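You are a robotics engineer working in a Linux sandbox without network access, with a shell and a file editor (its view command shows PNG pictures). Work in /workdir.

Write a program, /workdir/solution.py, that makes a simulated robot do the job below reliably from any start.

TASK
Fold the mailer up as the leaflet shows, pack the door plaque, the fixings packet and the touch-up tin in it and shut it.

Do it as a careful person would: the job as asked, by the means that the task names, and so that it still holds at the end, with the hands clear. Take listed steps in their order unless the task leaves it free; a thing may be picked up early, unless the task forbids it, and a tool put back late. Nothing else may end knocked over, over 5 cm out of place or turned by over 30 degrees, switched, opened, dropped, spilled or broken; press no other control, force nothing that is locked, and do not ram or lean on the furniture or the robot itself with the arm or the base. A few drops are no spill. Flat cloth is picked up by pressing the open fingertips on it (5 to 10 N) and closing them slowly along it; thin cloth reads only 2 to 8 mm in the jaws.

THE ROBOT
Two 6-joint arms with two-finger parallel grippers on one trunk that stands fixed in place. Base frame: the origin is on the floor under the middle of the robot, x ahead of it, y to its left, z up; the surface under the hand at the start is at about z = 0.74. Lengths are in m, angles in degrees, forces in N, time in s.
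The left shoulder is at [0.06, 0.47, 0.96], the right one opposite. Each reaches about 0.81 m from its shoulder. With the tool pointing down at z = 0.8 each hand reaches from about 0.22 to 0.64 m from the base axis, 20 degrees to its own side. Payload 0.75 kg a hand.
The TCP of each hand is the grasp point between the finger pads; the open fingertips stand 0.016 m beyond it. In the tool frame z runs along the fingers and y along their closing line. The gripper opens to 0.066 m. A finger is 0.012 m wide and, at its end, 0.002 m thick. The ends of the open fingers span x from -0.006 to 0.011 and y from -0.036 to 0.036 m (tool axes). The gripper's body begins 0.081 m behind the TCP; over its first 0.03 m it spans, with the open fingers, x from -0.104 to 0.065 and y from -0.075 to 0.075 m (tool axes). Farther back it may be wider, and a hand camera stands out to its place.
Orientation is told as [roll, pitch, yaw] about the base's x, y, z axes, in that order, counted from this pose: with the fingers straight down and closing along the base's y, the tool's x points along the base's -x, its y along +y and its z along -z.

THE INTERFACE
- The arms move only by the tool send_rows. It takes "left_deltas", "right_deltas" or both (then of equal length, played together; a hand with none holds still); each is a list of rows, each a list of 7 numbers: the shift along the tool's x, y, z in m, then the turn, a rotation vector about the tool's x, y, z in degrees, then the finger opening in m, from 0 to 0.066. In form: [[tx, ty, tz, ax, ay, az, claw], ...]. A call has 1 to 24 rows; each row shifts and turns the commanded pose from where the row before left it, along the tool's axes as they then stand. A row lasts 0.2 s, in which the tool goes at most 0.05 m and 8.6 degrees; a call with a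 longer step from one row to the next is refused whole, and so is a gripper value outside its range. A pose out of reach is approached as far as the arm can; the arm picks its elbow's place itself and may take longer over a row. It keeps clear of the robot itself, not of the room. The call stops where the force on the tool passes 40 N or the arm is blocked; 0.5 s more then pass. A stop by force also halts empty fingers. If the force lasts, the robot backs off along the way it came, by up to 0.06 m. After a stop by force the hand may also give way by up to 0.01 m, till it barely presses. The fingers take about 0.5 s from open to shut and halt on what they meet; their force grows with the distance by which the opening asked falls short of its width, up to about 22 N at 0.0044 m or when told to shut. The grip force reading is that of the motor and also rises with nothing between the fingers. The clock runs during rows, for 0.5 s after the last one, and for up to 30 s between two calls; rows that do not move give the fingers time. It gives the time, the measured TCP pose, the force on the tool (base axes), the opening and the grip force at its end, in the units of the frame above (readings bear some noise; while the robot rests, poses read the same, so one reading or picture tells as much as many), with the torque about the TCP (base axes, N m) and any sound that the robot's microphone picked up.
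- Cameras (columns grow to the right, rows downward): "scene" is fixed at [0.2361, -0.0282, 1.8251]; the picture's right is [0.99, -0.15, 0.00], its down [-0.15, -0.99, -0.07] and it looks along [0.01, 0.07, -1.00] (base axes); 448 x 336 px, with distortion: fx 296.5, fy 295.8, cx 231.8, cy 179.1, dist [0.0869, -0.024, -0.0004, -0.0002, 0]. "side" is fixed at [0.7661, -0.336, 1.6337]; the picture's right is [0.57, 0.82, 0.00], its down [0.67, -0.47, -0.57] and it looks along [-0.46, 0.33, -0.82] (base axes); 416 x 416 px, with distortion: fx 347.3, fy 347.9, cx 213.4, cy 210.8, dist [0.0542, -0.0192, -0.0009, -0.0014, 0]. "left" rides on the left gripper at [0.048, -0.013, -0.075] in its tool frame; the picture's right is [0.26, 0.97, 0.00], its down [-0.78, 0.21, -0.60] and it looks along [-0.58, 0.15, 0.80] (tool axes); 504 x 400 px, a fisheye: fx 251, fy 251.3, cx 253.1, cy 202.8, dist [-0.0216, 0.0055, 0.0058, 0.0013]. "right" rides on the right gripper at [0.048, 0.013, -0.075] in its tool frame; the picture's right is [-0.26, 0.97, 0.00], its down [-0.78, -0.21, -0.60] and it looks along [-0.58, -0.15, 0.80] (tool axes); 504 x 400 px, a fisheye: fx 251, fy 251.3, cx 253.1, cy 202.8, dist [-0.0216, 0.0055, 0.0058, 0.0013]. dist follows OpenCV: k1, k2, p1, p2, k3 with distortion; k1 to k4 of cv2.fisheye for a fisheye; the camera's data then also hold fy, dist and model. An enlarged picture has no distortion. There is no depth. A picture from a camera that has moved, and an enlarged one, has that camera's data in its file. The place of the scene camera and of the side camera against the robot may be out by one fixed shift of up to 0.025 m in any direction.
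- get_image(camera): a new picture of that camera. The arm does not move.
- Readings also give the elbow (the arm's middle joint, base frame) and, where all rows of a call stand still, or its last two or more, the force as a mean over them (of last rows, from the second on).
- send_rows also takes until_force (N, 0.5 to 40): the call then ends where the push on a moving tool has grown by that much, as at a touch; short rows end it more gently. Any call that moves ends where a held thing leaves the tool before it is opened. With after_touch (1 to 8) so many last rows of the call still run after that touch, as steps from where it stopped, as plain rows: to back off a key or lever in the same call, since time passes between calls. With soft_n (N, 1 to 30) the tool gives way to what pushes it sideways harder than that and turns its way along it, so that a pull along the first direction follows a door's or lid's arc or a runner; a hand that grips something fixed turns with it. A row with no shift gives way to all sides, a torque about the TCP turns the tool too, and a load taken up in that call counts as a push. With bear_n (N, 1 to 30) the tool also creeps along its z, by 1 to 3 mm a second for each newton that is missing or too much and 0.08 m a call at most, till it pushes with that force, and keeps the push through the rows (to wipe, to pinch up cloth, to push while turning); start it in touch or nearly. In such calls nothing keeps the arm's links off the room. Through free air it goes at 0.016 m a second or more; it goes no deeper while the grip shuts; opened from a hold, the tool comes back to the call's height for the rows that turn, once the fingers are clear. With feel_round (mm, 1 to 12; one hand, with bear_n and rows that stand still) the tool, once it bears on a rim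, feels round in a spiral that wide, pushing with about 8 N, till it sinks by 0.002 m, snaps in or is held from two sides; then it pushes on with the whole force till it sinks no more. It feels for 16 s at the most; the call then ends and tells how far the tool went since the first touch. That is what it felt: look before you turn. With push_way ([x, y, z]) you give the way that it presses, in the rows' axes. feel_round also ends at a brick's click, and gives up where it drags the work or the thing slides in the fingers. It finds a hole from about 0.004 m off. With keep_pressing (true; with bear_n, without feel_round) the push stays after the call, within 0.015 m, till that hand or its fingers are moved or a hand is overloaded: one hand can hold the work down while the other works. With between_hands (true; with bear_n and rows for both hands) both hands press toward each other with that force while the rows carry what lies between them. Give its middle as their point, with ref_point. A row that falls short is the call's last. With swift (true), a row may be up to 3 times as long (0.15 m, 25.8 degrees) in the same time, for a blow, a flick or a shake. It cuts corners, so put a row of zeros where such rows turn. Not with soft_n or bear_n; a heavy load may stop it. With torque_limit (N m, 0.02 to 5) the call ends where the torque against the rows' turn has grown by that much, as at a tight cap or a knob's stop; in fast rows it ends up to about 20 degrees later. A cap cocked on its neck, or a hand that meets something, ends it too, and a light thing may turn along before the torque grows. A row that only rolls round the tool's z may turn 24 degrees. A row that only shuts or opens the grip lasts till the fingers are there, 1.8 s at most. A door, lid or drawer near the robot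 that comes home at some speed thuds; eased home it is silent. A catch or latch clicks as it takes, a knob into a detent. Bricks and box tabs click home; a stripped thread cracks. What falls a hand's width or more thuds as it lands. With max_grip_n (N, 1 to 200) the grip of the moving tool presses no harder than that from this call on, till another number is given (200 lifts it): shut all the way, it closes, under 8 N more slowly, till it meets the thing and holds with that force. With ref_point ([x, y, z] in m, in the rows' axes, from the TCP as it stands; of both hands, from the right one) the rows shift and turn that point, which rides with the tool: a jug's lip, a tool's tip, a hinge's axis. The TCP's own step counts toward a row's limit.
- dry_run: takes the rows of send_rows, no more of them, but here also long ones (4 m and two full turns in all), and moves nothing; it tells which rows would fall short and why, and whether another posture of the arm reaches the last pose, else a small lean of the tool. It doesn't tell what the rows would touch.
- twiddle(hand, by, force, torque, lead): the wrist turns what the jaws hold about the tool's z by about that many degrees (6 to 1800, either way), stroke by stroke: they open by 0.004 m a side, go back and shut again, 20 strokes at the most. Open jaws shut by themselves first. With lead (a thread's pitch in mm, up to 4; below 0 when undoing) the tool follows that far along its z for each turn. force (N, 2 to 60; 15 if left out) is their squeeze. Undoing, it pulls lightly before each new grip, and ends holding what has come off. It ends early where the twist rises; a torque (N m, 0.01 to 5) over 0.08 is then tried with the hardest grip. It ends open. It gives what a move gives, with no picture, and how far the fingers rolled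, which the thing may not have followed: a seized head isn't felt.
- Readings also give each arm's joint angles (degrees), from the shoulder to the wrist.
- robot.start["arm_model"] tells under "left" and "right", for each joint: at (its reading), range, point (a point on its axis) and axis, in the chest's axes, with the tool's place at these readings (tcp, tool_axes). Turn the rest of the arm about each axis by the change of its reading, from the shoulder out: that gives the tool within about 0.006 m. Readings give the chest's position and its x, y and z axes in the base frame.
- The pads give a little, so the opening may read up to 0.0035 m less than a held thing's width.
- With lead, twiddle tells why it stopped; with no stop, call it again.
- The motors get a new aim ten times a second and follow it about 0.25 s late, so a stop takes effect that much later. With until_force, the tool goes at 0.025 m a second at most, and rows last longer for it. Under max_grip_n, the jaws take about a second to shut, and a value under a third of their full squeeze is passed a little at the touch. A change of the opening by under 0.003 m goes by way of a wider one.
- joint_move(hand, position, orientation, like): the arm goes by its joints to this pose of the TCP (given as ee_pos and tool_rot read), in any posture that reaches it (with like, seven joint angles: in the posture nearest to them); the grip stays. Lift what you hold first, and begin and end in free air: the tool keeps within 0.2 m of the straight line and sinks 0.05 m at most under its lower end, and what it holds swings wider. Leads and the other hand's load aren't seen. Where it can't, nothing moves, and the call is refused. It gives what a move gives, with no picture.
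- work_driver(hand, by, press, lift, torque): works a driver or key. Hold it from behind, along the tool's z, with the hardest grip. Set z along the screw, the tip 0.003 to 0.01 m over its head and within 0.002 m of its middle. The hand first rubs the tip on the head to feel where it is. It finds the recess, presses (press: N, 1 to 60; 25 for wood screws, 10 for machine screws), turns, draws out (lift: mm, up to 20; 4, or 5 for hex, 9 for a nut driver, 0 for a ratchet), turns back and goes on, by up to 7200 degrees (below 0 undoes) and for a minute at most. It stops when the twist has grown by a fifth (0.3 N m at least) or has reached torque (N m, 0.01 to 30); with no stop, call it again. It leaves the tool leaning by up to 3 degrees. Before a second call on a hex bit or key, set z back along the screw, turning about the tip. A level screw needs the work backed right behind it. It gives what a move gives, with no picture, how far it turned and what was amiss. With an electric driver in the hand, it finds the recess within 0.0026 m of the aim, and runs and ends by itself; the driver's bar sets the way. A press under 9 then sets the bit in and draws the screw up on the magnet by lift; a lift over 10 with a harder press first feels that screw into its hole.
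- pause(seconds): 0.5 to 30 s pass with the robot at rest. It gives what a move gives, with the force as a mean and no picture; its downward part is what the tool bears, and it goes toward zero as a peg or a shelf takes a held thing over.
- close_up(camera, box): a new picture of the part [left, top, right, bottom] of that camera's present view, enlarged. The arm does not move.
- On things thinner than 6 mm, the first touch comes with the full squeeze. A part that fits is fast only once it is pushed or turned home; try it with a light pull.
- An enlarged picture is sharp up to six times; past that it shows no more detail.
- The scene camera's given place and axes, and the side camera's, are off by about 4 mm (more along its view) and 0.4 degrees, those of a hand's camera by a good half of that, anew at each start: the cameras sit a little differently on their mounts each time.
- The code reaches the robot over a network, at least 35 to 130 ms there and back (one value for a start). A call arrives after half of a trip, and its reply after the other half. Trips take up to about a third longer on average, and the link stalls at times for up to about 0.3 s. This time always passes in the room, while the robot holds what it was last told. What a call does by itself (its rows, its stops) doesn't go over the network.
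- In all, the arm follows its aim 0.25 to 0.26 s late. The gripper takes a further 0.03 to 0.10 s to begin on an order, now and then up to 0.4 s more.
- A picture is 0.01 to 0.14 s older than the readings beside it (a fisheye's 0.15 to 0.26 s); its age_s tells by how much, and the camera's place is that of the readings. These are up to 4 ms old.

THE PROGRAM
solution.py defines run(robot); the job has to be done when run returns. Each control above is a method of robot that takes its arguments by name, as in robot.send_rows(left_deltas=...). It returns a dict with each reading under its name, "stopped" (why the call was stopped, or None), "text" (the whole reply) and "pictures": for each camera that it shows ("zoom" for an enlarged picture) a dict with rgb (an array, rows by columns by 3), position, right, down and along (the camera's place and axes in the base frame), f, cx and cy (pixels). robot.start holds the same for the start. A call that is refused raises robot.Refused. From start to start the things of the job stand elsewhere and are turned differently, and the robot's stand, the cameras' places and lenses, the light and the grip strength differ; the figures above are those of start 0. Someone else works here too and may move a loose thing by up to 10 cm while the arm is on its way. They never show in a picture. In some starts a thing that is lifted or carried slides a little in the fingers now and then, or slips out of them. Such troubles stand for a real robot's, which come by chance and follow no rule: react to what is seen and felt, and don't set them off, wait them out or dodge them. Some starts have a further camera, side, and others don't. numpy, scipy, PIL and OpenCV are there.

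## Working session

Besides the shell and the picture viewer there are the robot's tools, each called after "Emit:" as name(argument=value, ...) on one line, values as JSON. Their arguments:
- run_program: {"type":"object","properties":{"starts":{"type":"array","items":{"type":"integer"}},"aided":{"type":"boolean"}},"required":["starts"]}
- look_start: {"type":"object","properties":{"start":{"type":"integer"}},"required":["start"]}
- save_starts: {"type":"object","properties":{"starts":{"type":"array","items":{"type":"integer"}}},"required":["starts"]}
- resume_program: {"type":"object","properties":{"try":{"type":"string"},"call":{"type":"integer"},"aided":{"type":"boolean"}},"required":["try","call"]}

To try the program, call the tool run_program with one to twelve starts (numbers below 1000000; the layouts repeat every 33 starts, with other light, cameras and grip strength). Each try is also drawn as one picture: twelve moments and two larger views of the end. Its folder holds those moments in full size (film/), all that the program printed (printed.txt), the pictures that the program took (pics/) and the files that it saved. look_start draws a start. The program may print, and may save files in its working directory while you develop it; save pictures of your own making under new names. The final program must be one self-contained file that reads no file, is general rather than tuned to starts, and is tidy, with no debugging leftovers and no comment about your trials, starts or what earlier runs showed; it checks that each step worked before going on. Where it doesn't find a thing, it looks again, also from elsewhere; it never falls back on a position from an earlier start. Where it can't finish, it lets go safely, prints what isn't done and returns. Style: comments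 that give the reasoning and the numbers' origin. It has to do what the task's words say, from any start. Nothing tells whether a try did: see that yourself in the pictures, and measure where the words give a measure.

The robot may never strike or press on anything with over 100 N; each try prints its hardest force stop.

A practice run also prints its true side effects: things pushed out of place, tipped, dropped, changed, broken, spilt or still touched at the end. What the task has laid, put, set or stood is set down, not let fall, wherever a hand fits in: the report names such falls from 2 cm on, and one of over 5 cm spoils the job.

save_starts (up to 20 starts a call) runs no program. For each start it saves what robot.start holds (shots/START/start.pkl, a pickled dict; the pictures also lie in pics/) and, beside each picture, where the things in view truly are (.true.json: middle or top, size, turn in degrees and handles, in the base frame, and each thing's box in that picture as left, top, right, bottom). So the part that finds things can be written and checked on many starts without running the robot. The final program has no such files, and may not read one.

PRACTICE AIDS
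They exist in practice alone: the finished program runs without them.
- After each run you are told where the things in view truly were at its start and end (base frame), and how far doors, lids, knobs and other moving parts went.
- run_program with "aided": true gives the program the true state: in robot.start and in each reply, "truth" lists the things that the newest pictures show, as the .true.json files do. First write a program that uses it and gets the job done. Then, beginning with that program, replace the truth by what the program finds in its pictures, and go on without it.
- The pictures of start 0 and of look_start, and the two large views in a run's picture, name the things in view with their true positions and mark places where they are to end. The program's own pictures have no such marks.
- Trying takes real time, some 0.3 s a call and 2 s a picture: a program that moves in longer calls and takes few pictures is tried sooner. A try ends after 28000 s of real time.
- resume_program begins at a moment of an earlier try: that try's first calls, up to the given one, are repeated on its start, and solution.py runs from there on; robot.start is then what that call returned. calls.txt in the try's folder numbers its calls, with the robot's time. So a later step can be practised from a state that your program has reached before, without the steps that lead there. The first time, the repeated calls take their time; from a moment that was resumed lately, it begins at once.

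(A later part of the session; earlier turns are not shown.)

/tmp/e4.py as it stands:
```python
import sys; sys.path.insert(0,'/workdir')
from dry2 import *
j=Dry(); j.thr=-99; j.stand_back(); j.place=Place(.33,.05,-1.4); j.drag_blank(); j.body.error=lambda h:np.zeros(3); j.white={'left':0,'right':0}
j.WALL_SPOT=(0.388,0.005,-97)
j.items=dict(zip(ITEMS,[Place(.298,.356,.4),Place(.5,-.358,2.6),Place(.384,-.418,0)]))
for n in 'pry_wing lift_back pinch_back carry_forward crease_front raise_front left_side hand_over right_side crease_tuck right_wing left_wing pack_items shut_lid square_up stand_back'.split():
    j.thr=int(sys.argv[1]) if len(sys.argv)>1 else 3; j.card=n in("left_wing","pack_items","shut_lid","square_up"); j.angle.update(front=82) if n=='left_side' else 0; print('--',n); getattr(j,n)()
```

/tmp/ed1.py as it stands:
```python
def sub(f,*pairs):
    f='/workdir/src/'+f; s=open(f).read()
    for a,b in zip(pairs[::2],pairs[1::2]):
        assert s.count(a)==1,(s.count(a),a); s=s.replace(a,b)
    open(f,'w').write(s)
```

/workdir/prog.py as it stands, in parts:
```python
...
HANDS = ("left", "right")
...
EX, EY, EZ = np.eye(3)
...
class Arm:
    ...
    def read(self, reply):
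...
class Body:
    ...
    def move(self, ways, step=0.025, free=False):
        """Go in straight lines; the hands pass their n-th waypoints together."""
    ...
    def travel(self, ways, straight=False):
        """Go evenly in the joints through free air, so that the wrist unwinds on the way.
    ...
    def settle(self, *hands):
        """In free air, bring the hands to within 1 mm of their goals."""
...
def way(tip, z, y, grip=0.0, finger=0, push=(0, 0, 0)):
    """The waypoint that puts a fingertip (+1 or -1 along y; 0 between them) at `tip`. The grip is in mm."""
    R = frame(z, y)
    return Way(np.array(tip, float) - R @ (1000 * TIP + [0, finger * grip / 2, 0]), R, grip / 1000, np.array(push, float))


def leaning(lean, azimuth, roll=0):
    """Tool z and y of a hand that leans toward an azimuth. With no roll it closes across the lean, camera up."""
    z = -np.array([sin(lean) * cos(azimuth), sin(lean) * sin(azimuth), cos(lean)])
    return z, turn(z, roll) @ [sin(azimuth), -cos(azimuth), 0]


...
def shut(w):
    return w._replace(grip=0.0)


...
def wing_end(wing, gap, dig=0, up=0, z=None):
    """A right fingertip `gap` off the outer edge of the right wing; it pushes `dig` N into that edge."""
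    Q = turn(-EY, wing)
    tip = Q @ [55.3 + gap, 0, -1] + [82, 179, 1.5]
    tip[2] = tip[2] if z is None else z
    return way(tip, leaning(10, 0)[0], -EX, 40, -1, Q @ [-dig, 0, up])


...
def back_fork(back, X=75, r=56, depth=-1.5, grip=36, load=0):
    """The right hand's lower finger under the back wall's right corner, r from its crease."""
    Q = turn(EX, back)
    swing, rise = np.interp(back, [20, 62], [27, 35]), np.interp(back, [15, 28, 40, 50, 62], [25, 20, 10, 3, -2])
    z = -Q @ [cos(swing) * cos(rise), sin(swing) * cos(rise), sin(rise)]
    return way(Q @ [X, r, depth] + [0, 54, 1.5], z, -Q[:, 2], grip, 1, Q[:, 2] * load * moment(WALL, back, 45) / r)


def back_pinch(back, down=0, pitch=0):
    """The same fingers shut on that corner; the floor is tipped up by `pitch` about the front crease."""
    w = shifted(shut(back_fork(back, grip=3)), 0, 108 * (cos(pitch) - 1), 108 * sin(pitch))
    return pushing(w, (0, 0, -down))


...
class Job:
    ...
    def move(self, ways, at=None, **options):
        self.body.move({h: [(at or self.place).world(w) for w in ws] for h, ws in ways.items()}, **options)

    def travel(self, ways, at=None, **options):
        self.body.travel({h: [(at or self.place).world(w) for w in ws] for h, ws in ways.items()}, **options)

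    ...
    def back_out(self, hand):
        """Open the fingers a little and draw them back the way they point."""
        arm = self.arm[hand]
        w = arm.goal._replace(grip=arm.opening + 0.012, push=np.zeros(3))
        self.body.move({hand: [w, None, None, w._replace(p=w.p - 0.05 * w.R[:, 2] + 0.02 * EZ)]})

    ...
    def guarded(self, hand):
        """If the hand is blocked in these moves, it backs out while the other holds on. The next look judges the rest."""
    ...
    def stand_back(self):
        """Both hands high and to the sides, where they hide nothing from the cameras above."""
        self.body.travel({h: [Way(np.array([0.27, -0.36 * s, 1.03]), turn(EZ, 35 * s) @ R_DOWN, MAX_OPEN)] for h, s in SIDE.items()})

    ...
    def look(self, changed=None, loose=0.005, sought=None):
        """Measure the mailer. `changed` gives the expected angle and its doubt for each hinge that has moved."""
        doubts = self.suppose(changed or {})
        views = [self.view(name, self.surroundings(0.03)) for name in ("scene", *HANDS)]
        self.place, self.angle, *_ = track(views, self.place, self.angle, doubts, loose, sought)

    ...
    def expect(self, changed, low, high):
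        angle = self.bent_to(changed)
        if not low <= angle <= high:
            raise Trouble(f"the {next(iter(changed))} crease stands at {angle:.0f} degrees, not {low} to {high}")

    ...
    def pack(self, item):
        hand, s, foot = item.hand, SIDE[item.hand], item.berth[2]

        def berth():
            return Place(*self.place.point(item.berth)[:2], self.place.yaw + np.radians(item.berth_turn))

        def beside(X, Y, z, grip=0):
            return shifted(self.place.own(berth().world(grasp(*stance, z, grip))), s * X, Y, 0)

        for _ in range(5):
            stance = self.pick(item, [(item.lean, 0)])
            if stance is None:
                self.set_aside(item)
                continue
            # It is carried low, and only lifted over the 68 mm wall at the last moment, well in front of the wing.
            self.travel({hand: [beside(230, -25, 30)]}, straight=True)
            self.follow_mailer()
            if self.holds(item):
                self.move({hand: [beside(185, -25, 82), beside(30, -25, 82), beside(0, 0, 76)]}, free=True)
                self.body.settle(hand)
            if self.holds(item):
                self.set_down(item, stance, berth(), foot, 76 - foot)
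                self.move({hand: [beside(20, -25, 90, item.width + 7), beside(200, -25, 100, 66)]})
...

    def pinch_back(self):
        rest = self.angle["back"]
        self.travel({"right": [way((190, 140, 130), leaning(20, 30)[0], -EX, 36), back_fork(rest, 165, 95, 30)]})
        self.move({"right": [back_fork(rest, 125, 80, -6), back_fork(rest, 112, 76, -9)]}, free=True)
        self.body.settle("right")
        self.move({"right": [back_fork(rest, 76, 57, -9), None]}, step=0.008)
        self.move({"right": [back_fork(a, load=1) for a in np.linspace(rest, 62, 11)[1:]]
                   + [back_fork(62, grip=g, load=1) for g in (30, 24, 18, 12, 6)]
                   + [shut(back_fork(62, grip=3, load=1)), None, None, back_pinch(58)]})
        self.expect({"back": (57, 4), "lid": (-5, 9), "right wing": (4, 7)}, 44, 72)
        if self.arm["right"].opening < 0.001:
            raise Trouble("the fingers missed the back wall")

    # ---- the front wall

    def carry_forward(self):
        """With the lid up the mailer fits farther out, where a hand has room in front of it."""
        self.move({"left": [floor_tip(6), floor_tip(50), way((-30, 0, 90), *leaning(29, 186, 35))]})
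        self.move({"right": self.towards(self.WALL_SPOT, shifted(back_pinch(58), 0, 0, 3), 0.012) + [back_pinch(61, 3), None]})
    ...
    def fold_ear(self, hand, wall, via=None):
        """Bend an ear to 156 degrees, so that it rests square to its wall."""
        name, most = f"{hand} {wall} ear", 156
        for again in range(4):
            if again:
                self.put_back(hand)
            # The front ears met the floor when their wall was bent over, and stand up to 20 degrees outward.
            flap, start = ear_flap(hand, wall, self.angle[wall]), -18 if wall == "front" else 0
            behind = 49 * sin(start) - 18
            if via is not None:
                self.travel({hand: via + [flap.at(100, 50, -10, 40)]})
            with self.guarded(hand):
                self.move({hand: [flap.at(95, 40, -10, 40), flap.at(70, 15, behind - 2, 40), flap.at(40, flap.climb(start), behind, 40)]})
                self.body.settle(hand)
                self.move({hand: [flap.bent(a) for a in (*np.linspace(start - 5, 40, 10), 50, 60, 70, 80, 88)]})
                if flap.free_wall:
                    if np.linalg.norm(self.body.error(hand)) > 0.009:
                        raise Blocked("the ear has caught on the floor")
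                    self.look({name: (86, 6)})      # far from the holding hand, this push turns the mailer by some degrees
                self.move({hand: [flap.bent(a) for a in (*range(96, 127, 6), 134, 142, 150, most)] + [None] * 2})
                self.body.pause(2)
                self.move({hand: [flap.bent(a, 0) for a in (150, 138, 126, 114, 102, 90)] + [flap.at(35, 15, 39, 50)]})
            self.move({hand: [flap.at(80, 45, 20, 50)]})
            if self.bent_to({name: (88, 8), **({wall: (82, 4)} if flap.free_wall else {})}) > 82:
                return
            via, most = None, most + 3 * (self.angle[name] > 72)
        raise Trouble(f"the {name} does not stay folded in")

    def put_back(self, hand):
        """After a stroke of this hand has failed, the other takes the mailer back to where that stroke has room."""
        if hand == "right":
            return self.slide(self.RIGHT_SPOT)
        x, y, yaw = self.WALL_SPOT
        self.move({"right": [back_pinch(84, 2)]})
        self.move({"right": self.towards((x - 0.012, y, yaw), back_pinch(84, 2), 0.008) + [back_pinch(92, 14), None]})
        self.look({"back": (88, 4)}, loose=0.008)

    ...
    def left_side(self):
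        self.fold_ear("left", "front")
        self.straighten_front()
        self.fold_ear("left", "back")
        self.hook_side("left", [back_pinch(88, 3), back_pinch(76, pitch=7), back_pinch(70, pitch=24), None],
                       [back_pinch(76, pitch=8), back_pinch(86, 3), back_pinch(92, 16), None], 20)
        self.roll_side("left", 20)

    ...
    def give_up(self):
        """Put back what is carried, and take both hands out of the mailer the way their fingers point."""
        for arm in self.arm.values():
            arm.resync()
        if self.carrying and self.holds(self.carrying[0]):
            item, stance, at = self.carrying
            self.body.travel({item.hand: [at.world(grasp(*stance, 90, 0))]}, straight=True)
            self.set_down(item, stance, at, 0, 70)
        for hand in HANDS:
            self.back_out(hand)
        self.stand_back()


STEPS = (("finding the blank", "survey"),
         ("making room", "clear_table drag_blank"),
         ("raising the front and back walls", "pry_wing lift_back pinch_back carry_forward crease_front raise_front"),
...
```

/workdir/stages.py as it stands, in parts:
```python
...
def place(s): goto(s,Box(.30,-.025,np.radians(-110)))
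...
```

```bash
cd /workdir; sed -n 1,175p src/p4_poses.py
```

```text
# ------------------------------------------------------- hand poses, all in the mailer's own frame
# The leans and contact points were chosen with a model of the gripper so that its body clears the
# card, the table, the robot's stand and the other hand, and the wrist stays away from its straight pose.

# Spring of each crease in N m per radian, from the force it takes to bend it.
WALL, EAR, SIDE_WALL, INNER_WALL, LID, TUCK, WING = 0.48, 0.16, 0.29, 0.27, 0.44, 0.42, 0.26
# The outermost corners of the gripper's body in the tool's frame: rail, camera and motor.
GRIPPER = np.array([(x, s * y, z) for s in (1, -1) for x, y, z in
                    ((20, 73, -72), (-20, 73, -72), (65, 27, -64), (-104, 23, -84), (-104, 23, -135))]) / 1000
UPRIGHT = 84        # the ears let the front and back wall lean out to this angle


def moment(spring, angle, most=0.0):
    """What holds a crease at an angle, in N mm. It keeps 0.58 of the most that it was bent beyond 5 degrees."""
    return 1000 * max(0.0, spring * np.radians(angle - 0.58 * (max(most, angle, 5) - 5)))


def way(tip, z, y, grip=0.0, finger=0, push=(0, 0, 0)):
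    """The waypoint that puts a fingertip (+1 or -1 along y; 0 between them) at `tip`. The grip is in mm."""
    R = frame(z, y)
    return Way(np.array(tip, float) - R @ (1000 * TIP + [0, finger * grip / 2, 0]), R, grip / 1000, np.array(push, float))


def leaning(lean, azimuth, roll=0):
    """Tool z and y of a hand that leans toward an azimuth. With no roll it closes across the lean, camera up."""
    z = -np.array([sin(lean) * cos(azimuth), sin(lean) * sin(azimuth), cos(lean)])
    return z, turn(z, roll) @ [sin(azimuth), -cos(azimuth), 0]


def shifted(w, *by):
    return w._replace(p=w.p + by, push=np.zeros(3))


def pushing(w, force):
    return w._replace(push=np.array(force, float))


def shut(w):
    return w._replace(grip=0.0)


def swung(w, axis, degrees, about):
    Q = turn(axis, degrees)
    return w._replace(p=about + Q @ (w.p - about), R=Q @ w.R)


def drag_tip(hand, Y, z, force=0):
    """Shut fingers on a flat side wall."""
    s = SIDE[hand]
    return way((110 * s, Y, z), leaning(15, 90 - 90 * s)[0], -EX, push=(0, 0, -force))


def floor_tip(z, force=0):
    """The left hand pins the floor next to the back wall's crease."""
    return way((54, 38, z), leaning(30, 215)[0], (-0.6, 0.8, 0), push=(0, 0, -force))


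def lid_tip(z, force=0):
    """The left hand pins the lid, in line with the push on the right wing."""
    return way((-50, 176, z), *leaning(30, 215), push=(0, 0, -force))


def wing_end(wing, gap, dig=0, up=0, z=None):
    """A right fingertip `gap` off the outer edge of the right wing; it pushes `dig` N into that edge."""
    Q = turn(-EY, wing)
    tip = Q @ [55.3 + gap, 0, -1] + [82, 179, 1.5]
    tip[2] = tip[2] if z is None else z
    return way(tip, leaning(10, 0)[0], -EX, 40, -1, Q @ [-dig, 0, up])


def wing_edge(back, gap, lean, up=0, z=None, depth=-1):
    """A right fingertip `gap` off the slanting rear edge of that wing, as the back crease stands at `back`."""
    Q, outward = turn(EX, back), unit([0.348, 0.937, 0])
    tip = Q @ (np.array([110, 152.6, depth]) + gap * outward) + [0, 54, 1.5]
    tip[2] = tip[2] if z is None else z
    return way(tip, leaning(lean, 69.6)[0], -outward, 40, -1, up * Q[:, 2])


def back_fork(back, X=75, r=56, depth=-1.5, grip=36, load=0):
    """The right hand's lower finger under the back wall's right corner, r from its crease."""
    Q = turn(EX, back)
    swing, rise = np.interp(back, [20, 62], [27, 35]), np.interp(back, [15, 28, 40, 50, 62], [25, 20, 10, 3, -2])
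    z = -Q @ [cos(swing) * cos(rise), sin(swing) * cos(rise), sin(rise)]
    return way(Q @ [X, r, depth] + [0, 54, 1.5], z, -Q[:, 2], grip, 1, Q[:, 2] * load * moment(WALL, back, 45) / r)


def back_pinch(back, down=0, pitch=0):
    """The same fingers shut on that corner; the floor is tipped up by `pitch` about the front crease."""
    w = shifted(shut(back_fork(back, grip=3)), 0, 108 * (cos(pitch) - 1), 108 * sin(pitch))
    return pushing(w, (0, 0, -down))


def front_tip(z, force=0):
    """The left hand pins the flat front wall."""
    return way((-25, -91, z), *leaning(29, 186, 35), push=(0, 0, -force))


OVER_CORNER = way((-120, -70, 140), *leaning(25, 190, 50), 40)     # between the left hand's poses at that wall and at its ear


def front_finger(front, most=0, gap=0):
    """The left hand's near finger behind the front wall; `most` is its largest angle, on the way back."""
    t = np.interp(max(front, most - 25), [40, 110, 155], [0, 0.35, 1])
    pitch = 8 + 16 * t
    Q, face = turn(EX, pitch) @ turn(EY, -5 - 17 * t), pitch + 6       # a finger's inner face slants by 6 degrees
    along, normal = np.array([0, -cos(front), sin(front)]), np.array([0, sin(front), cos(front)])
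    if front < 90 - face:       # the wall's edge slides on the finger's face, 11 mm from its end
        tip = 65 * along - 1.5 * normal + [0, 11 * sin(face) - gap, -11 * cos(face)]
    else:                       # the fingertip slides on the wall
        tip = 54 * along - (2 + gap) * normal
    friction = 0 if most else np.interp(front, [40, 70, 110, 130], [0, 0.4, 0.4, 0])
    force = (gap == 0) * moment(WALL, front, max(most, 60)) / 54 * (normal - friction * along)
    return way(tip + [25, -54, 1.5], -Q[:, 2], Q[:, 1], np.interp(max(front, most), [45, 120], [66, 30]), -1, force)


class Flap:
    """An ear or wing on its crease, for a hand that comes from the side with one finger to push it.

    The other finger ends up behind the wall that carries the flap, so the last of the bend is a pinch.
    """

    def __init__(self, hand, hinge, along, inward, swing, rise, finger, spring, height, levers, free_wall=False):
        self.out, self.hinge, self.along, self.inward = SIDE[hand] * EX, hinge, along, inward
        self.z = inward * sin(rise) - (self.out * cos(swing) + along * sin(swing)) * cos(rise)
        self.finger, self.spring, self.height, self.levers, self.free_wall = finger, spring, height, levers, free_wall

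    def at(self, out, higher, inward, grip, push=(0, 0, 0)):
        tip = self.hinge + out * self.out + (self.height + higher) * self.along + inward * self.inward
        return way(tip, self.z, self.finger * self.inward, grip, self.finger, push)

    def climb(self, angle):
        """A free wall would tip inward at first, and the flap's lower edge would catch on the floor. The finger
        climbs meanwhile, so that its friction carries the flap; later on that would bend the wall outward."""
        return self.free_wall * np.interp(angle, [-10, 80, 130], [-14, -2, -4])

    def bent(self, angle, load=1.0):
        """`load` is the share of the flap's spring that the finger must give toward the inside; 0 on the way back."""
        r = np.interp(angle, [100, 140], self.levers)
        out, inward = r * cos(angle) + 1.5 * sin(angle), r * sin(angle) - 1.5 * cos(angle)
        force = moment(self.spring, angle) / r * np.interp(angle, [100, 130, 150], [1, 0.6, 0.6]) * (load > 0)
        # The other finger passes the wall's edge well clear of it, then comes in to back the wall.
        grip = np.interp(angle, [102, 126], [self.levers[0] + 22, inward + 2])
        return self.at(out, self.climb(angle if load else 130), inward - self.free_wall * np.interp(angle, [90, 130], [0, 3]), grip,
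                       force * (load * max(cos(angle), 0) * self.inward - sin(angle) * self.out))


def ear_flap(hand, wall, angle):
    s = 1 if wall == "back" else -1
    along, inward = np.array([0, s * cos(angle), sin(angle)]), np.array([0, -s * sin(angle), cos(angle)])
    swing, rise = (29, -5) if wall == "back" else (40, -9)
    free = (hand, wall) == ("left", "front")        # the other hand or the finished left side holds the others' walls
    return Flap(hand, np.array([SIDE[hand] * 89.9, 54 * s, 1.5]), along, inward, swing, rise, SIDE[hand] * s, EAR, 30,
                (35, 32) if free else (39, 27.5), free)


def lid_axes(lid, back=UPRIGHT):
    """The lid's crease, and the directions along the lid and out of its inner face."""
    a = back + lid
    return np.array([0, 54 + 65 * cos(back), 1.5 + 65 * sin(back)]), np.array([0, cos(a), sin(a)]), np.array([0, -sin(a), cos(a)])


def wing_flap(hand, lid):
    hinge, along, inward = lid_axes(lid)
    return Flap(hand, hinge + 82 * SIDE[hand] * EX, along, inward, 25, -5, -SIDE[hand], WING, 60, (42, 30.5))


def side_finger(hand, X, z, lean, grip, Y, forward=0, push=(0, 0)):
    """The inner finger's tip on a hand's own side; X, lean and push[0] count outward."""
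    s = SIDE[hand]
    Q = turn(EY, s * lean) @ turn(EX, forward)
    return way((s * X, Y, z), -Q[:, 2], -Q[:, 0], grip, s, (s * push[0], 0, push[1]))
```

```bash
cd /workdir; cat > /tmp/ed9.py <<'EOF'
exec(open('/tmp/ed1.py').read())
sub('p5_job.py',
'''        for _ in range(5):
            self.move({"right": [wing_end(0, 9, z=4), wing_end(0, 8, z=0), wing_end(0, 8, up=-3, z=0), None]}, step=0.004)
            self.move({"right": [wing_end(0, -2, 9, -3, z=0), None]}, step=0.004)
            self.move({"right": [wing_end(a, -2, 9, a / 14) for a in (0, 7, 14, 21, 27)]})
            self.move({"right": [wing_end(a, -2, a / 4, a / 28) for a in (21, 15)] + [wing_end(12, 12)]})
''',
'''        for down in (3, 6, 9, 6, 12, 9):        # a tip that rides 1 mm high only grazes the edge, so it presses harder next
            with self.guarded("right"):
                self.move({"right": [wing_end(0, 9, z=4), wing_end(0, 8, z=0), wing_end(0, 8, up=-down, z=0), None]}, step=0.004)
                self.move({"right": [wing_end(0, -2, 7.5 + down / 2, -down, z=0), None]}, step=0.004)
                self.move({"right": [wing_end(a, -2, 8 + down / 3, a / 14) for a in (0, 7, 14, 21, 27)]})
                self.move({"right": [wing_end(a, -2, a / 4, a / 28) for a in (21, 15)] + [wing_end(12, 12)]})
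''',
'''    def pinch_back(self):
        rest = self.angle["back"]
        self.travel({"right": [way((190, 140, 130), leaning(20, 30)[0], -EX, 36), back_fork(rest, 165, 95, 30)]})
        self.move({"right": [back_fork(rest, 125, 80, -6), back_fork(rest, 112, 76, -9)]}, free=True)
        self.body.settle("right")
        self.move({"right": [back_fork(rest, 76, 57, -9), None]}, step=0.008)
        self.move({"right": [back_fork(a, load=1) for a in np.linspace(rest, 62, 11)[1:]]
                   + [back_fork(62, grip=g, load=1) for g in (30, 24, 18, 12, 6)]
                   + [shut(back_fork(62, grip=3, load=1)), None, None, back_pinch(58)]})
        self.expect(''',
'''    def pinch_back(self):
        """Fork the back wall's corner, raise it and pinch it. Flat on the 3 mm card the jaws read about 2 mm."""
        self.travel({"right": [way((190, 140, 130), leaning(20, 30)[0], -EX, 36), back_fork(self.angle["back"], 165, 95, 30)]})
        for again in range(3):
            if again:       # the wall is let down to where its crease now rests
                self.move({"right": [back_fork(58), None, None] + [back_fork(a) for a in np.linspace(54, 28, 7)]
                           + [back_fork(28, 76, 57, -9), back_fork(28, 112, 76, -9), back_fork(28, 140, 85, -6)]})
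                self.look({"back": (28, 6), "lid": (0, 8), "right wing": (8, 7)})
            rest = self.angle["back"]
            self.move({"right": [back_fork(rest, 125, 80, -6), back_fork(rest, 112, 76, -9)]}, free=True)
            self.body.settle("right")
            self.move({"right": [back_fork(rest, 76, 57, -9), None]}, step=0.008)
            self.move({"right": [back_fork(a, load=1) for a in np.linspace(rest, 62, 11)[1:]]
                       + [back_fork(62, grip=g, load=1) for g in (30, 24, 18, 12, 6)]
                       + [shut(back_fork(62, grip=3, load=1)), None, None, back_pinch(58)]})
            if 0.001 <= self.arm["right"].opening < 0.006:      # wider, the wall is wedged askew and would turn in them
                break
        self.expect(''',
'''        for again in range(4):
            if again:
                self.put_back(hand)
''',
'''        for again in range(4):
            if again or self.turned_away():
                self.put_back(hand)
''',
'''    def put_back(self, hand):
        """After a stroke of this hand has failed, the other takes the mailer back to where that stroke has room."""
''',
'''    def turned_away(self):
        """Strokes can turn the mailer with the hand that pinches it. At -109 degrees the left hand's reach ends."""
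        return self.place.yaw < np.radians(-104)

    def put_back(self, hand):
        """The other hand takes the mailer back to where this hand's strokes have room."""
''',
'''        self.fold_ear("left", "back")
''',
'''        self.fold_ear("left", "back")
        if self.turned_away():
            self.put_back("left")
''',
'''        for hand in HANDS:
            self.back_out(hand)
        self.stand_back()
''',
'''        for hand in HANDS:
            for _ in range(3):
                with suppress(Blocked):
                    self.back_out(hand)
                    break
        self.stand_back()
''')
EOF
python3 /tmp/ed9.py && tools/build.sh && cp prog.py solution.py && cp prog.py /tmp/solution_127.py && python3 -m pyflakes solution.py 2>/dev/null; python3 -c "import ast;ast.parse(open('solution.py').read())"; grep -n "class Blocked" -A3 solution.py; grep -n "raise Blocked" -B6 solution.py | sed -n 1,30p; grep -n "def move" -A48 src/p1_base.py | sed -n 1,70p; timeout 60 python3 /tmp/e4.py | tail -5
```

```text
36:class Blocked(Trouble):
37-    """The robot stopped a move because the hand met something."""
38-
39-
354-                return self.go_on(plan, owner[k:], reply, eased)
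355-            if "out of reach" in reply["text"]:
356-                for h in plan:
357-                    self.arm[h].take_back(rows[h][k + 24:])
358-                    if f"{h} hand out of reach" in reply["text"]:
359-                        self.arm[h].resync()
360:                raise Blocked("a pose is out of reach")
--
366-    def go_on(self, plan, owner, reply, eased):
367-        """Finish a plan that was stopped for a harmless reason, or raise Trouble."""
368-        held = {h: (a.goal_q, a.grip, a.push) for h, a in self.arm.items()}
369-        for arm in self.arm.values():
370-            arm.resync()
371-        if "stopped in row " not in reply["text"]:
372:            raise Blocked(reply["stopped"])
--
376-        # Card that springs out of the fingers ends the call too; the steps' own checks judge that.
377-        if "left the tool" in reply["text"]:
378-            return self.send(rest, eased=eased)
379-        # The force reading holds the joints' friction, so a wanted push alone can trip the 40 N stop.
380-        if eased < 2 and max(np.linalg.norm(steps[0][2]) for steps in rest.values()) > 8:
381-            return self.send({h: [(q, g, 0.75 * f) for q, g, f in steps] for h, steps in rest.items()}, eased=eased + 1)
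382:        raise Blocked(reply["stopped"])
--
1665-            with self.guarded(hand):
1666-                self.move({hand: [flap.at(95, 40, -10, 40), flap.at(70, 15, behind - 2, 40), flap.at(40, flap.climb(start), behind, 40)]})
1667-                self.body.settle(hand)
1668-                self.move({hand: [flap.bent(a) for a in (*np.linspace(start - 5, 40, 10), 50, 60, 70, 80, 88)]})
1669-                if flap.free_wall:
1670-                    if np.linalg.norm(self.body.error(hand)) > 0.009:
292:    def move(self, ways, step=0.025, free=False):
293-        """Go in straight lines; the hands pass their n-th waypoints together."""
294-        now = {h: self.arm[h].goal for h in ways}
295-        q = {h: self.arm[h].goal_q for h in ways}
296-        plan = {h: [] for h in ways}
297-        for i in range(max(map(len, ways.values()))):
298-            to = {h: (w[i] if i < len(w) else None) or now[h] for h, w in ways.items()}
299-            spin = {h: rotvec(now[h].R.T @ to[h].R) for h in ways}
300-            # At most `step`, 6.5 degrees and 3 N a row.
301-            n = int(np.ceil(max(max(1, np.linalg.norm(to[h].p - now[h].p) / step, np.degrees(np.linalg.norm(spin[h])) / 6.5,
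302-                                    np.linalg.norm(to[h].push - now[h].push) / 3) for h in ways) - 1e-3))
303-            for h in ways:
304-                a, b = now[h], to[h]
305-                now[h] = b = b._replace(grip=a.grip if b.grip is None else min(b.grip, MAX_OPEN))
306-                for t in np.arange(1, n + 1) / n:
307-                    q[h] = self.arm[h].solve(a.p + (b.p - a.p) * t, a.R @ rot(spin[h] * t), q[h])
308-                    if not self.arm[h].allows(q[h]):
309-                        raise Trouble(f"the {h} hand cannot reach {np.round(b.p, 3)}")
310-                    plan[h].append((q[h], b.grip, a.push + (b.push - a.push) * t))
311-        self.send(plan, free)
312-
313-    def travel(self, ways, straight=False):
314-        """Go evenly in the joints through free air, so that the wrist unwinds on the way.
315-
316-        With `straight` the TCP keeps to straight lines meanwhile.
317-        """
318-        now = {h: (self.arm[h].goal_q, self.arm[h].grip) for h in ways}
319-        plan = {h: [] for h in ways}
320-        for i in range(max(map(len, ways.values()))):
321-            to = dict(now)
322-            for h, w in ways.items():
323-                if i < len(w) and w[i]:
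324-                    q = self.arm[h].posture(w[i].p, w[i].R)
325-                    if not self.arm[h].allows(q):
326-                        raise Trouble(f"the {h} hand cannot reach {np.round(w[i].p, 3)}")
327-                    to[h] = (q, now[h][1] if w[i].grip is None else w[i].grip)
328-            n = 1 + int(max(np.max(np.degrees(np.abs(to[h][0] - now[h][0])) / [4, 4, 5, 8, 7, 8]) for h in ways))
329-            for h in ways:
330-                arm, first, last = self.arm[h], now[h][0], to[h][0]
331-                for t in np.arange(1, n + 1) / n:
332-                    q = first + (last - first) * t
333-                    if straight:
334-                        level = arm.solve(arm.actual(first)[0] * (1 - t) + arm.actual(last)[0] * t, arm.actual(q)[1], q)
335-                        q = level if arm.allows(level) and np.abs(level - q).max() < 0.5 else q
336-                    plan[h].append((q, to[h][1], np.zeros(3)))
337-            now = to
338-        self.send(plan)
339-
340-    def send(self, plan, free=False, eased=0):
-- square_up
square_up:1933 n=4 Rforce=2@3
square_up:1935 n=14 Rforce=-0@5 Lfront=0@4 Rback=0@4 Rlid=0@5
square_up:1937 n=8 Lfront=0@0 Rback=0@0 Rlid=0@0 Rforce=1@2
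-- stand_back
```

```bash
cd /workdir; ls runs | tail -5; ls runs/124* | head -20; d=$(ls -d runs/124*1024* runs/124*/*1024* 2>/dev/null | head -1); echo $d; grep -n "" $d/calls.txt | sed -n 1,3p
```

```text
124_start1034
124_start1045
124_start1053
125_start1030
126_start1030
runs/124_start1024:
calls.txt
film
film.png
pics
printed.txt
solution.py

runs/124_start1025:
calls.txt
film
film.png
pics
printed.txt
solution.py

runs/124_start1026:
calls.txt
film
film.png
runs/124_start1024
1:1 3.0 s send_rows
2:2 3.1 s close_up
3:3 3.5 s close_up
```

Emit:
run_program(starts=[1024,1030,2000,2001,2002,2003,2004,2005,2006,2007,2008,2009])

```text
start 1024: the program ran to its end; ended at 711 s after 423 calls; force stops 1, the hardest at 40 N; side effects: none; picture: runs/127_start1024/film.png
truly, at the start (base frame, m): mailer middle [0.383, -0.05, 0.741], turned -109.0 degrees; door plaque middle [0.424, 0.266, 0.748], turned 150.0 degrees; mailer inside top [0.387, -0.052, 0.743], turned -109.0 degrees; fixings packet middle [0.599, -0.337, 0.748], turned 40.0 degrees; touch-up tin middle [0.461, -0.292, 0.748], turned 168.0 degrees; mailer left front ear middle [0.34, 0.085, 0.741], turned to -0.0 degrees (shut 90.0, open 0.0); mailer right back ear middle [0.426, -0.186, 0.741], turned to 0.0 degrees (shut 90.0, open 0.0); mailer right inner wall middle [0.318, -0.237, 0.741], turned to 0.0 degrees (shut 90.0, open 0.0); mailer right wall top middle [0.33, -0.203, 0.741], turned to 0.0 degrees (shut 90.0, open 0.0); mailer right lid wing middle [0.51, -0.207, 0.741], turned to 0.0 degrees (shut 90.0, open 0.0); mailer left outer wall middle [0.424, 0.069, 0.741], turned to -0.0 degrees (shut 90.0, open 0.0); mailer left wall top middle [0.436, 0.102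, 0.741], turned to 0.0 degrees (shut 90.0, open 0.0); mailer right outer wall middle [0.341, -0.169, 0.741], turned to -0.0 degrees (shut 90.0, open 0.0); mailer left inner wall middle [0.448, 0.136, 0.741], turned to 0.0 degrees (shut 90.0, open 0.0); mailer front wall middle [0.302, -0.022, 0.741], turned to 0.0 degrees (shut 90.0, open 0.0); mailer left back ear middle [0.501, 0.029, 0.741], turned to 0.0 degrees (shut 90.0, open 0.0)
truly, at the end (base frame, m): mailer middle [0.357, 0.003, 0.741], turned -86.0 degrees; door plaque middle [0.355, 0.006, 0.751], turned 93.0 degrees; mailer inside top [0.361, 0.003, 0.743], turned -86.0 degrees; fixings packet middle [0.354, 0.036, 0.767], turned 95.0 degrees; touch-up tin middle [0.359, -0.031, 0.767], turned -51.0 degrees; mailer left wall top middle [0.351, 0.093, 0.807], turned to 86.4 degrees (shut 90.0, open 0.0); mailer right wall top middle [0.363, -0.087, 0.807], turned to 89.7 degrees (shut 90.0, open 0.0); mailer left outer wall middle [0.351, 0.096, 0.774], turned to 89.6 degrees (shut 90.0, open 0.0); mailer left front ear middle [0.322, 0.091, 0.772], turned to 89.5 degrees (shut 90.0, open 0.0); mailer left inner wall middle [0.351, 0.089, 0.775], turned to 92.9 degrees (shut 90.0, open 0.0); mailer left lid wing middle [0.355, 0.083, 0.78], turned to 94.0 degrees (shut 90.0, open 0.0); mailer right front ear middle [0.334, -0.089, 0.772], turned to 89.5 degrees (shut 90.0, open 0.0); mailer left back ear middle [0.382, 0.095, 0.773], turned to 89.5 degrees (shut 90.0, open 0.0); mailer right outer wall middle [0.363, -0.09, 0.774], turned to 89.6 degrees (shut 90.0, open 0.0); mailer right inner wall middle [0.363, -0.083, 0.775], turned to 89.6 degrees (shut 90.0, open 0.0); mailer right lid wing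 middle [0.366, -0.076, 0.78], turned to 95.1 degrees (shut 90.0, open 0.0)
truly, parts that move: mailer left front ear turns from 90 (shut) to 0 (open) degrees: -0 at the start, -37.3 to 163.4 on the way, 89.5 at the end; mailer right back ear turns from 90 (shut) to 0 (open) degrees: 0 at the start, 0 to 159.1 on the way, 89.5 at the end; mailer right inner wall turns from 90 (shut) to 0 (open) degrees: 0 at the start, 0 to 108 on the way, 89.6 at the end; mailer right wall top turns from 90 (shut) to 0 (open) degrees: 0 at the start, 0 to 90.8 on the way, 89.7 at the end; mailer right lid wing turns from 90 (shut) to 0 (open) degrees: 0 at the start, -10.9 to 165.4 on the way, 95.1 at the end; mailer left outer wall turns from 90 (shut) to 0 (open) degrees: -0 at the start, -0 to 90.4 on the way, 89.6 at the end; mailer left wall top turns from 90 (shut) to 0 (open) degrees: 0 at the start, 0 to 94.4 on the way, 86.4 at the end; mailer right outer wall turns from 90 (shut) to 0 (open) degrees: -0 at the start, -0 to 90.4 on the way, 89.6 at the end
The mailer is folded, packed and shut.

start 1030: the program ran to its end; ended at 281 s after 196 calls; force stops 0; side effects: none; picture: runs/127_start1030/film.png
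truly, at the start (base frame, m): mailer middle [0.28, -0.018, 0.741], turned -79.0 degrees; door plaque middle [0.461, 0.282, 0.748], turned 5.0 degrees; mailer inside top [0.284, -0.018, 0.743], turned -79.0 degrees; fixings packet middle [0.263, -0.335, 0.748], turned 150.0 degrees; touch-up tin middle [0.466, -0.322, 0.748], turned -9.0 degrees; mailer left back ear middle [0.341, 0.11, 0.741], turned to 0.0 degrees (shut 90.0, open 0.0); mailer left outer wall middle [0.255, 0.105, 0.741], turned to -0.0 degrees (shut 90.0, open 0.0); mailer back wall middle [0.365, -0.001, 0.741], turned to -0.0 degrees (shut 90.0, open 0.0); mailer left lid wing middle [0.427, 0.119, 0.741], turned to 0.0 degrees (shut 90.0, open 0.0); mailer left wall top middle [0.248, 0.14, 0.741], turned to 0.0 degrees (shut 90.0, open 0.0); mailer left inner wall middle [0.241, 0.175, 0.741], turned to 0.0 degrees (shut 90.0, open 0.0); mailer lid middle [0.448, 0.015, 0.741], turned to -0.0 degrees (shut 90.0, open 0.0); mailer left front ear middle [0.174, 0.076, 0.741], turned to -0.0 degrees (shut 90.0, open 0.0); mailer front wall middle [0.195, -0.035, 0.741], turned to 0.0 degrees (shut 90.0, open 0.0); mailer right inner wall middle [0.319, -0.212, 0.741], turned to 0.0 degrees (shut 90.0, open 0.0); mailer tuck flap middle [0.528, 0.031, 0.741], turned to -0.0 degrees (shut 90.0, open 0.0)
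truly, at the end (base frame, m): mailer middle [0.38, 0.028, 0.741], turned -112.0 degrees; door plaque middle [0.302, 0.36, 0.748], turned 30.0 degrees; mailer inside top [0.384, 0.026, 0.743], turned -112.0 degrees; fixings packet middle [0.263, -0.335, 0.748], turned 150.0 degrees; touch-up tin middle [0.466, -0.322, 0.748], turned -9.0 degrees; mailer right inner wall middle [0.308, -0.156, 0.742], turned to -0.1 degrees (shut 90.0, open 0.0); mailer left front ear middle [0.371, 0.154, 0.773], turned to 4.0 degrees (shut 90.0, open 0.0); mailer right lid wing middle [0.471, -0.121, 0.823], turned to -15.8 degrees (shut 90.0, open 0.0); mailer right wall top middle [0.321, -0.123, 0.742], turned to -0.1 degrees (shut 90.0, open 0.0); mailer left inner wall middle [0.452, 0.211, 0.743], turned to 0.9 degrees (shut 90.0, open 0.0); mailer right back ear middle [0.408, -0.106, 0.765], turned to 0.8 degrees (shut 90.0, open 0.0); mailer right front ear middle [0.282, -0.056, 0.772], turned to -10.1 degrees (shut 90.0, open 0.0); mailer right outer wall middle [0.334, -0.089, 0.742], turned to 0.3 degrees (shut 90.0, open 0.0); mailer left wall top middle [0.439, 0.178, 0.742], turned to 1.0 degrees (shut 90.0, open 0.0); mailer left outer wall middle [0.426, 0.145, 0.742], turned to 0.4 degrees (shut 90.0, open 0.0); mailer front wall middle [0.328, 0.048, 0.774], turned to 85.7 degrees (shut 90.0, open 0.0)
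truly, parts that move: mailer left back ear turns from 90 (shut) to 0 (open) degrees: 0 at the start, 0 to 0.1 on the way, 0.1 at the end; mailer left outer wall turns from 90 (shut) to 0 (open) degrees: -0 at the start, -4.2 to 2.4 on the way, 0.4 at the end; mailer back wall turns from 90 (shut) to 0 (open) degrees: -0 at the start, -0.1 to 92.7 on the way, 46.9 at the end; mailer left lid wing turns from 90 (shut) to 0 (open) degrees: 0 at the start, 0 to 0.2 on the way, 0.1 at the end; mailer left wall top turns from 90 (shut) to 0 (open) degrees: 0 at the start, 0 to 2.8 on the way, 1 at the end; mailer left inner wall turns from 90 (shut) to 0 (open) degrees: 0 at the start, -0.1 to 0.9 on the way, 0.9 at the end; mailer lid turns from 90 (shut) to 0 (open) degrees: -0 at the start, -2.7 to 10.2 on the way, -0.2 at the end; mailer left front ear turns from 90 (shut) to 0 (open) degrees: -0 at the start, -26 to 15.6 on the way, 4 at the end
Stopped because the left front ear does not stay folded in. Not done: folding the ears and side walls; folding the lid's flaps; packing; shutting the lid.

start 2000: the program ran to its end; ended at 225 s after 140 calls; force stops 0; side effects: mailer right inner is still touched; picture: runs/127_start2000/film.png
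truly, at the start (base frame, m): mailer middle [0.325, 0.062, 0.741], turned -53.0 degrees; door plaque middle [0.357, 0.449, 0.748], turned -171.0 degrees; mailer inside top [0.328, 0.065, 0.743], turned -53.0 degrees; fixings packet middle [0.449, -0.22, 0.748], turned 122.0 degrees; touch-up tin middle [0.585, -0.254, 0.748], turned 109.0 degrees; mailer back wall middle [0.394, 0.115, 0.741], turned to -0.0 degrees (shut 90.0, open 0.0); mailer left back ear middle [0.325, 0.204, 0.741], turned to 0.0 degrees (shut 90.0, open 0.0); mailer left lid wing middle [0.398, 0.25, 0.741], turned to 0.0 degrees (shut 90.0, open 0.0); mailer lid middle [0.462, 0.166, 0.741], turned to -0.0 degrees (shut 90.0, open 0.0); mailer left outer wall middle [0.249, 0.163, 0.741], turned to -0.0 degrees (shut 90.0, open 0.0); mailer tuck flap middle [0.527, 0.215, 0.741], turned to -0.0 degrees (shut 90.0, open 0.0); mailer left wall top middle [0.228, 0.192, 0.741], turned to 0.0 degrees (shut 90.0, open 0.0); mailer right back ear middle [0.462, 0.023, 0.741], turned to 0.0 degrees (shut 90.0, open 0.0); mailer right lid wing middle [0.526, 0.081, 0.741], turned to 0.0 degrees (shut 90.0, open 0.0); mailer left inner wall middle [0.207, 0.22, 0.741], turned to 0.0 degrees (shut 90.0, open 0.0); mailer right front ear middle [0.326, -0.08, 0.741], turned to -0.0 degrees (shut 90.0, open 0.0)
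truly, at the end (base frame, m): mailer middle [0.365, 0.039, 0.758], turned -146.0 degrees; door plaque middle [0.357, 0.449, 0.748], turned -171.0 degrees; mailer inside top [0.367, 0.035, 0.758], turned -146.0 degrees; fixings packet middle [0.497, -0.363, 0.748], turned 151.0 degrees; touch-up tin middle [0.385, -0.442, 0.748], turned 86.0 degrees; mailer right lid wing middle [0.367, -0.155, 0.779], turned to 3.9 degrees (shut 90.0, open 0.0); mailer left front ear middle [0.432, 0.143, 0.806], turned to -12.8 degrees (shut 90.0, open 0.0); mailer front wall middle [0.341, 0.075, 0.805], turned to 86.3 degrees (shut 90.0, open 0.0); mailer tuck flap middle [0.499, -0.163, 0.794], turned to 0.1 degrees (shut 90.0, open 0.0); name slat middle [0.31, -0.64, 0.761], turned -90.0 degrees; mailer right back ear middle [0.315, -0.091, 0.753], turned to -1.3 degrees (shut 90.0, open 0.0); name slat middle [0.352, -0.64, 0.761], turned -90.0 degrees; name slat middle [0.394, -0.64, 0.761], turned -90.0 degrees; mailer right inner wall middle [0.201, -0.07, 0.757], turned to -0.8 degrees (shut 90.0, open 0.0); mailer lid middle [0.455, -0.097, 0.777], turned to -11.0 degrees (shut 90.0, open 0.0); mailer right front ear middle [0.243, 0.017, 0.806], turned to -12.8 degrees (shut 90.0, open 0.0)
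truly, parts that move: mailer back wall turns from 90 (shut) to 0 (open) degrees: -0 at the start, -0.1 to 88.4 on the way, 40 at the end; mailer left back ear turns from 90 (shut) to 0 (open) degrees: 0 at the start, 0 to 0.2 on the way, 0.1 at the end; mailer left lid wing turns from 90 (shut) to 0 (open) degrees: 0 at the start, 0 to 0.2 on the way, 0.2 at the end; mailer lid turns from 90 (shut) to 0 (open) degrees: -0 at the start, -20.2 to 9.8 on the way, -11 at the end; mailer left outer wall turns from 90 (shut) to 0 (open) degrees: -0 at the start, -0 to 0.8 on the way, 0.1 at the end; mailer tuck flap turns from 90 (shut) to 0 (open) degrees: -0 at the start, -0 to 0.1 on the way, 0.1 at the end; mailer left wall top turns from 90 (shut) to 0 (open) degrees: 0 at the start, 0 to 1.3 on the way, 0.9 at the end; mailer right back ear turns from 90 (shut) to 0 (open) degrees: 0 at the start, -2.5 to 1.8 on the way, -1.3 at the end
Stopped because the front crease stands at 118 degrees, not 65 to 110. Not done: raising the front and back walls; folding the ears and side walls; folding the lid's flaps; packing; shutting the lid.

start 2001: the program ran to its end; ended at 701 s after 441 calls; force stops 0; side effects: none; picture: runs/127_start2001/film.png
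truly, at the start (base frame, m): mailer middle [0.363, -0.061, 0.741], turned -80.0 degrees; door plaque middle [0.5, 0.389, 0.748], turned -175.0 degrees; mailer inside top [0.367, -0.061, 0.743], turned -80.0 degrees; fixings packet middle [0.42, -0.396, 0.748], turned -138.0 degrees; touch-up tin middle [0.492, -0.229, 0.748], turned -13.0 degrees; mailer left outer wall middle [0.342, 0.063, 0.741], turned to -0.0 degrees (shut 90.0, open 0.0); mailer left wall top middle [0.336, 0.098, 0.741], turned to 0.0 degrees (shut 90.0, open 0.0); mailer left inner wall middle [0.33, 0.133, 0.741], turned to 0.0 degrees (shut 90.0, open 0.0); mailer left back ear middle [0.428, 0.065, 0.741], turned to 0.0 degrees (shut 90.0, open 0.0); mailer left front ear middle [0.26, 0.037, 0.741], turned to -0.0 degrees (shut 90.0, open 0.0); mailer right wall top middle [0.39, -0.221, 0.741], turned to 0.0 degrees (shut 90.0, open 0.0); mailer right outer wall middle [0.384, -0.186, 0.741], turned to -0.0 degrees (shut 90.0, open 0.0); mailer right inner wall middle [0.396, -0.256, 0.741], turned to 0.0 degrees (shut 90.0, open 0.0); mailer right front ear middle [0.298, -0.188, 0.741], turned to -0.0 degrees (shut 90.0, open 0.0); mailer back wall middle [0.449, -0.047, 0.741], turned to -0.0 degrees (shut 90.0, open 0.0); mailer front wall middle [0.278, -0.076, 0.741], turned to 0.0 degrees (shut 90.0, open 0.0)
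truly, at the end (base frame, m): mailer middle [0.374, 0.009, 0.741], turned -89.0 degrees; door plaque middle [0.372, 0.009, 0.751], turned 91.0 degrees; mailer inside top [0.378, 0.009, 0.743], turned -89.0 degrees; fixings packet middle [0.369, 0.045, 0.767], turned -90.0 degrees; touch-up tin middle [0.38, -0.025, 0.767], turned 148.0 degrees; mailer left wall top middle [0.373, 0.099, 0.807], turned to 83.4 degrees (shut 90.0, open 0.0); mailer right wall top middle [0.376, -0.081, 0.807], turned to 83.4 degrees (shut 90.0, open 0.0); mailer left front ear middle [0.344, 0.099, 0.772], turned to 89.5 degrees (shut 90.0, open 0.0); mailer left outer wall middle [0.373, 0.102, 0.774], turned to 89.6 degrees (shut 90.0, open 0.0); mailer left inner wall middle [0.373, 0.095, 0.775], turned to 95.9 degrees (shut 90.0, open 0.0); mailer left lid wing middle [0.377, 0.09, 0.78], turned to 92.4 degrees (shut 90.0, open 0.0); mailer right front ear middle [0.346, -0.082, 0.772], turned to 89.5 degrees (shut 90.0, open 0.0); mailer left back ear middle [0.404, 0.099, 0.773], turned to 89.5 degrees (shut 90.0, open 0.0); mailer right outer wall middle [0.376, -0.085, 0.774], turned to 89.6 degrees (shut 90.0, open 0.0); mailer right inner wall middle [0.376, -0.077, 0.775], turned to 95.9 degrees (shut 90.0, open 0.0); mailer right lid wing middle [0.379, -0.072, 0.78], turned to 92.8 degrees (shut 90.0, open 0.0)
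truly, parts that move: mailer left outer wall turns from 90 (shut) to 0 (open) degrees: -0 at the start, -0 to 90.4 on the way, 89.6 at the end; mailer left wall top turns from 90 (shut) to 0 (open) degrees: 0 at the start, 0 to 98.1 on the way, 83.4 at the end; mailer left inner wall turns from 90 (shut) to 0 (open) degrees: 0 at the start, -0.1 to 97.4 on the way, 95.9 at the end; mailer left back ear turns from 90 (shut) to 0 (open) degrees: 0 at the start, 0 to 159.1 on the way, 89.5 at the end; mailer left front ear turns from 90 (shut) to 0 (open) degrees: -0 at the start, -32.1 to 163.8 on the way, 89.5 at the end; mailer right wall top turns from 90 (shut) to 0 (open) degrees: 0 at the start, 0 to 87 on the way, 83.4 at the end; mailer right outer wall turns from 90 (shut) to 0 (open) degrees: -0 at the start, -0 to 90.5 on the way, 89.6 at the end; mailer right inner wall turns from 90 (shut) to 0 (open) degrees: 0 at the start, -0.1 to 110.1 on the way, 95.9 at the end
The mailer is folded, packed and shut.

start 2002: the program ran to its end; ended at 758 s after 455 calls; force stops 1, the hardest at 44 N; side effects: none; picture: runs/127_start2002/film.png
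truly, at the start (base frame, m): mailer middle [0.39, 0.137, 0.742], turned -88.0 degrees; door plaque middle [0.461, 0.418, 0.748], turned 144.0 degrees; mailer inside top [0.394, 0.138, 0.743], turned -88.0 degrees; fixings packet middle [0.317, -0.137, 0.748], turned -17.0 degrees; touch-up tin middle [0.597, -0.042, 0.748], turned 175.0 degrees; mailer left inner wall middle [0.384, 0.334, 0.742], turned to 0.0 degrees (shut 90.0, open 0.0); mailer right inner wall middle [0.396, -0.06, 0.741], turned to 0.0 degrees (shut 90.0, open 0.0); mailer left back ear middle [0.472, 0.254, 0.742], turned to 0.0 degrees (shut 90.0, open 0.0); mailer left wall top middle [0.385, 0.299, 0.742], turned to 0.0 degrees (shut 90.0, open 0.0); mailer right wall top middle [0.395, -0.024, 0.742], turned to 0.0 degrees (shut 90.0, open 0.0); mailer left outer wall middle [0.386, 0.263, 0.742], turned to 0.0 degrees (shut 90.0, open 0.0); mailer right outer wall middle [0.394, 0.011, 0.742], turned to -0.0 degrees (shut 90.0, open 0.0); mailer right front ear middle [0.308, 0.021, 0.742], turned to -0.0 degrees (shut 90.0, open 0.0); mailer left lid wing middle [0.558, 0.248, 0.742], turned to 0.0 degrees (shut 90.0, open 0.0); mailer right back ear middle [0.479, 0.026, 0.742], turned to -0.0 degrees (shut 90.0, open 0.0); mailer left front ear middle [0.301, 0.249, 0.742], turned to -0.0 degrees (shut 90.0, open 0.0)
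truly, at the end (base frame, m): mailer middle [0.358, 0.003, 0.741], turned -88.0 degrees; door plaque middle [0.36, 0.0, 0.751], turned 92.0 degrees; mailer inside top [0.362, 0.003, 0.743], turned -88.0 degrees; fixings packet middle [0.358, 0.038, 0.767], turned 89.0 degrees; touch-up tin middle [0.363, -0.032, 0.767], turned 35.0 degrees; mailer left wall top middle [0.356, 0.093, 0.807], turned to 87.2 degrees (shut 90.0, open 0.0); mailer right wall top middle [0.361, -0.087, 0.807], turned to 88.0 degrees (shut 90.0, open 0.0); mailer left front ear middle [0.327, 0.092, 0.772], turned to 89.5 degrees (shut 90.0, open 0.0); mailer left outer wall middle [0.356, 0.096, 0.774], turned to 89.6 degrees (shut 90.0, open 0.0); mailer right front ear middle [0.331, -0.088, 0.772], turned to 89.5 degrees (shut 90.0, open 0.0); mailer left inner wall middle [0.356, 0.089, 0.775], turned to 92.1 degrees (shut 90.0, open 0.0); mailer right outer wall middle [0.361, -0.091, 0.774], turned to 89.6 degrees (shut 90.0, open 0.0); mailer left lid wing middle [0.36, 0.083, 0.78], turned to 93.9 degrees (shut 90.0, open 0.0); mailer right inner wall middle [0.361, -0.083, 0.775], turned to 91.3 degrees (shut 90.0, open 0.0); mailer right lid wing middle [0.364, -0.078, 0.78], turned to 92.4 degrees (shut 90.0, open 0.0); mailer left back ear middle [0.386, 0.094, 0.773], turned to 89.5 degrees (shut 90.0, open 0.0)
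truly, parts that move: mailer left inner wall turns from 90 (shut) to 0 (open) degrees: 0 at the start, 0 to 101.6 on the way, 92.1 at the end; mailer right inner wall turns from 90 (shut) to 0 (open) degrees: 0 at the start, 0 to 110.6 on the way, 91.3 at the end; mailer left back ear turns from 90 (shut) to 0 (open) degrees: 0 at the start, 0 to 153.3 on the way, 89.5 at the end; mailer left wall top turns from 90 (shut) to 0 (open) degrees: 0 at the start, 0 to 99.1 on the way, 87.2 at the end; mailer right wall top turns from 90 (shut) to 0 (open) degrees: 0 at the start, 0 to 88.2 on the way, 88 at the end; mailer left outer wall turns from 90 (shut) to 0 (open) degrees: 0 at the start, -6.1 to 90.4 on the way, 89.6 at the end; mailer right outer wall turns from 90 (shut) to 0 (open) degrees: -0 at the start, -0 to 90.4 on the way, 89.6 at the end; mailer right front ear turns from 90 (shut) to 0 (open) degrees: -0 at the start, -32.1 to 163.1 on the way, 89.5 at the end
The mailer is folded, packed and shut.

start 2003: the program ran to its end; ended at 709 s after 437 calls; force stops 0; side effects: none; picture: runs/127_start2003/film.png
truly, at the start (base frame, m): mailer middle [0.343, 0.055, 0.741], turned -70.0 degrees; door plaque middle [0.423, 0.394, 0.748], turned -95.0 degrees; mailer inside top [0.347, 0.056, 0.743], turned -70.0 degrees; fixings packet middle [0.412, -0.266, 0.748], turned -80.0 degrees; touch-up tin middle [0.584, -0.224, 0.748], turned 46.0 degrees; mailer right front ear middle [0.302, -0.081, 0.741], turned to -0.0 degrees (shut 90.0, open 0.0); mailer right wall top middle [0.398, -0.097, 0.741], turned to 0.0 degrees (shut 90.0, open 0.0); mailer right outer wall middle [0.386, -0.064, 0.741], turned to -0.0 degrees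 (shut 90.0, open 0.0); mailer left back ear middle [0.384, 0.191, 0.741], turned to 0.0 degrees (shut 90.0, open 0.0); mailer right inner wall middle [0.41, -0.131, 0.741], turned to 0.0 degrees (shut 90.0, open 0.0); mailer left outer wall middle [0.3, 0.173, 0.741], turned to -0.0 degrees (shut 90.0, open 0.0); mailer left wall top middle [0.288, 0.207, 0.741], turned to 0.0 degrees (shut 90.0, open 0.0); mailer left lid wing middle [0.468, 0.213, 0.741], turned to 0.0 degrees (shut 90.0, open 0.0); mailer back wall middle [0.424, 0.084, 0.741], turned to -0.0 degrees (shut 90.0, open 0.0); mailer left inner wall middle [0.276, 0.24, 0.741], turned to 0.0 degrees (shut 90.0, open 0.0); mailer right back ear middle [0.462, -0.023, 0.741], turned to 0.0 degrees (shut 90.0, open 0.0)
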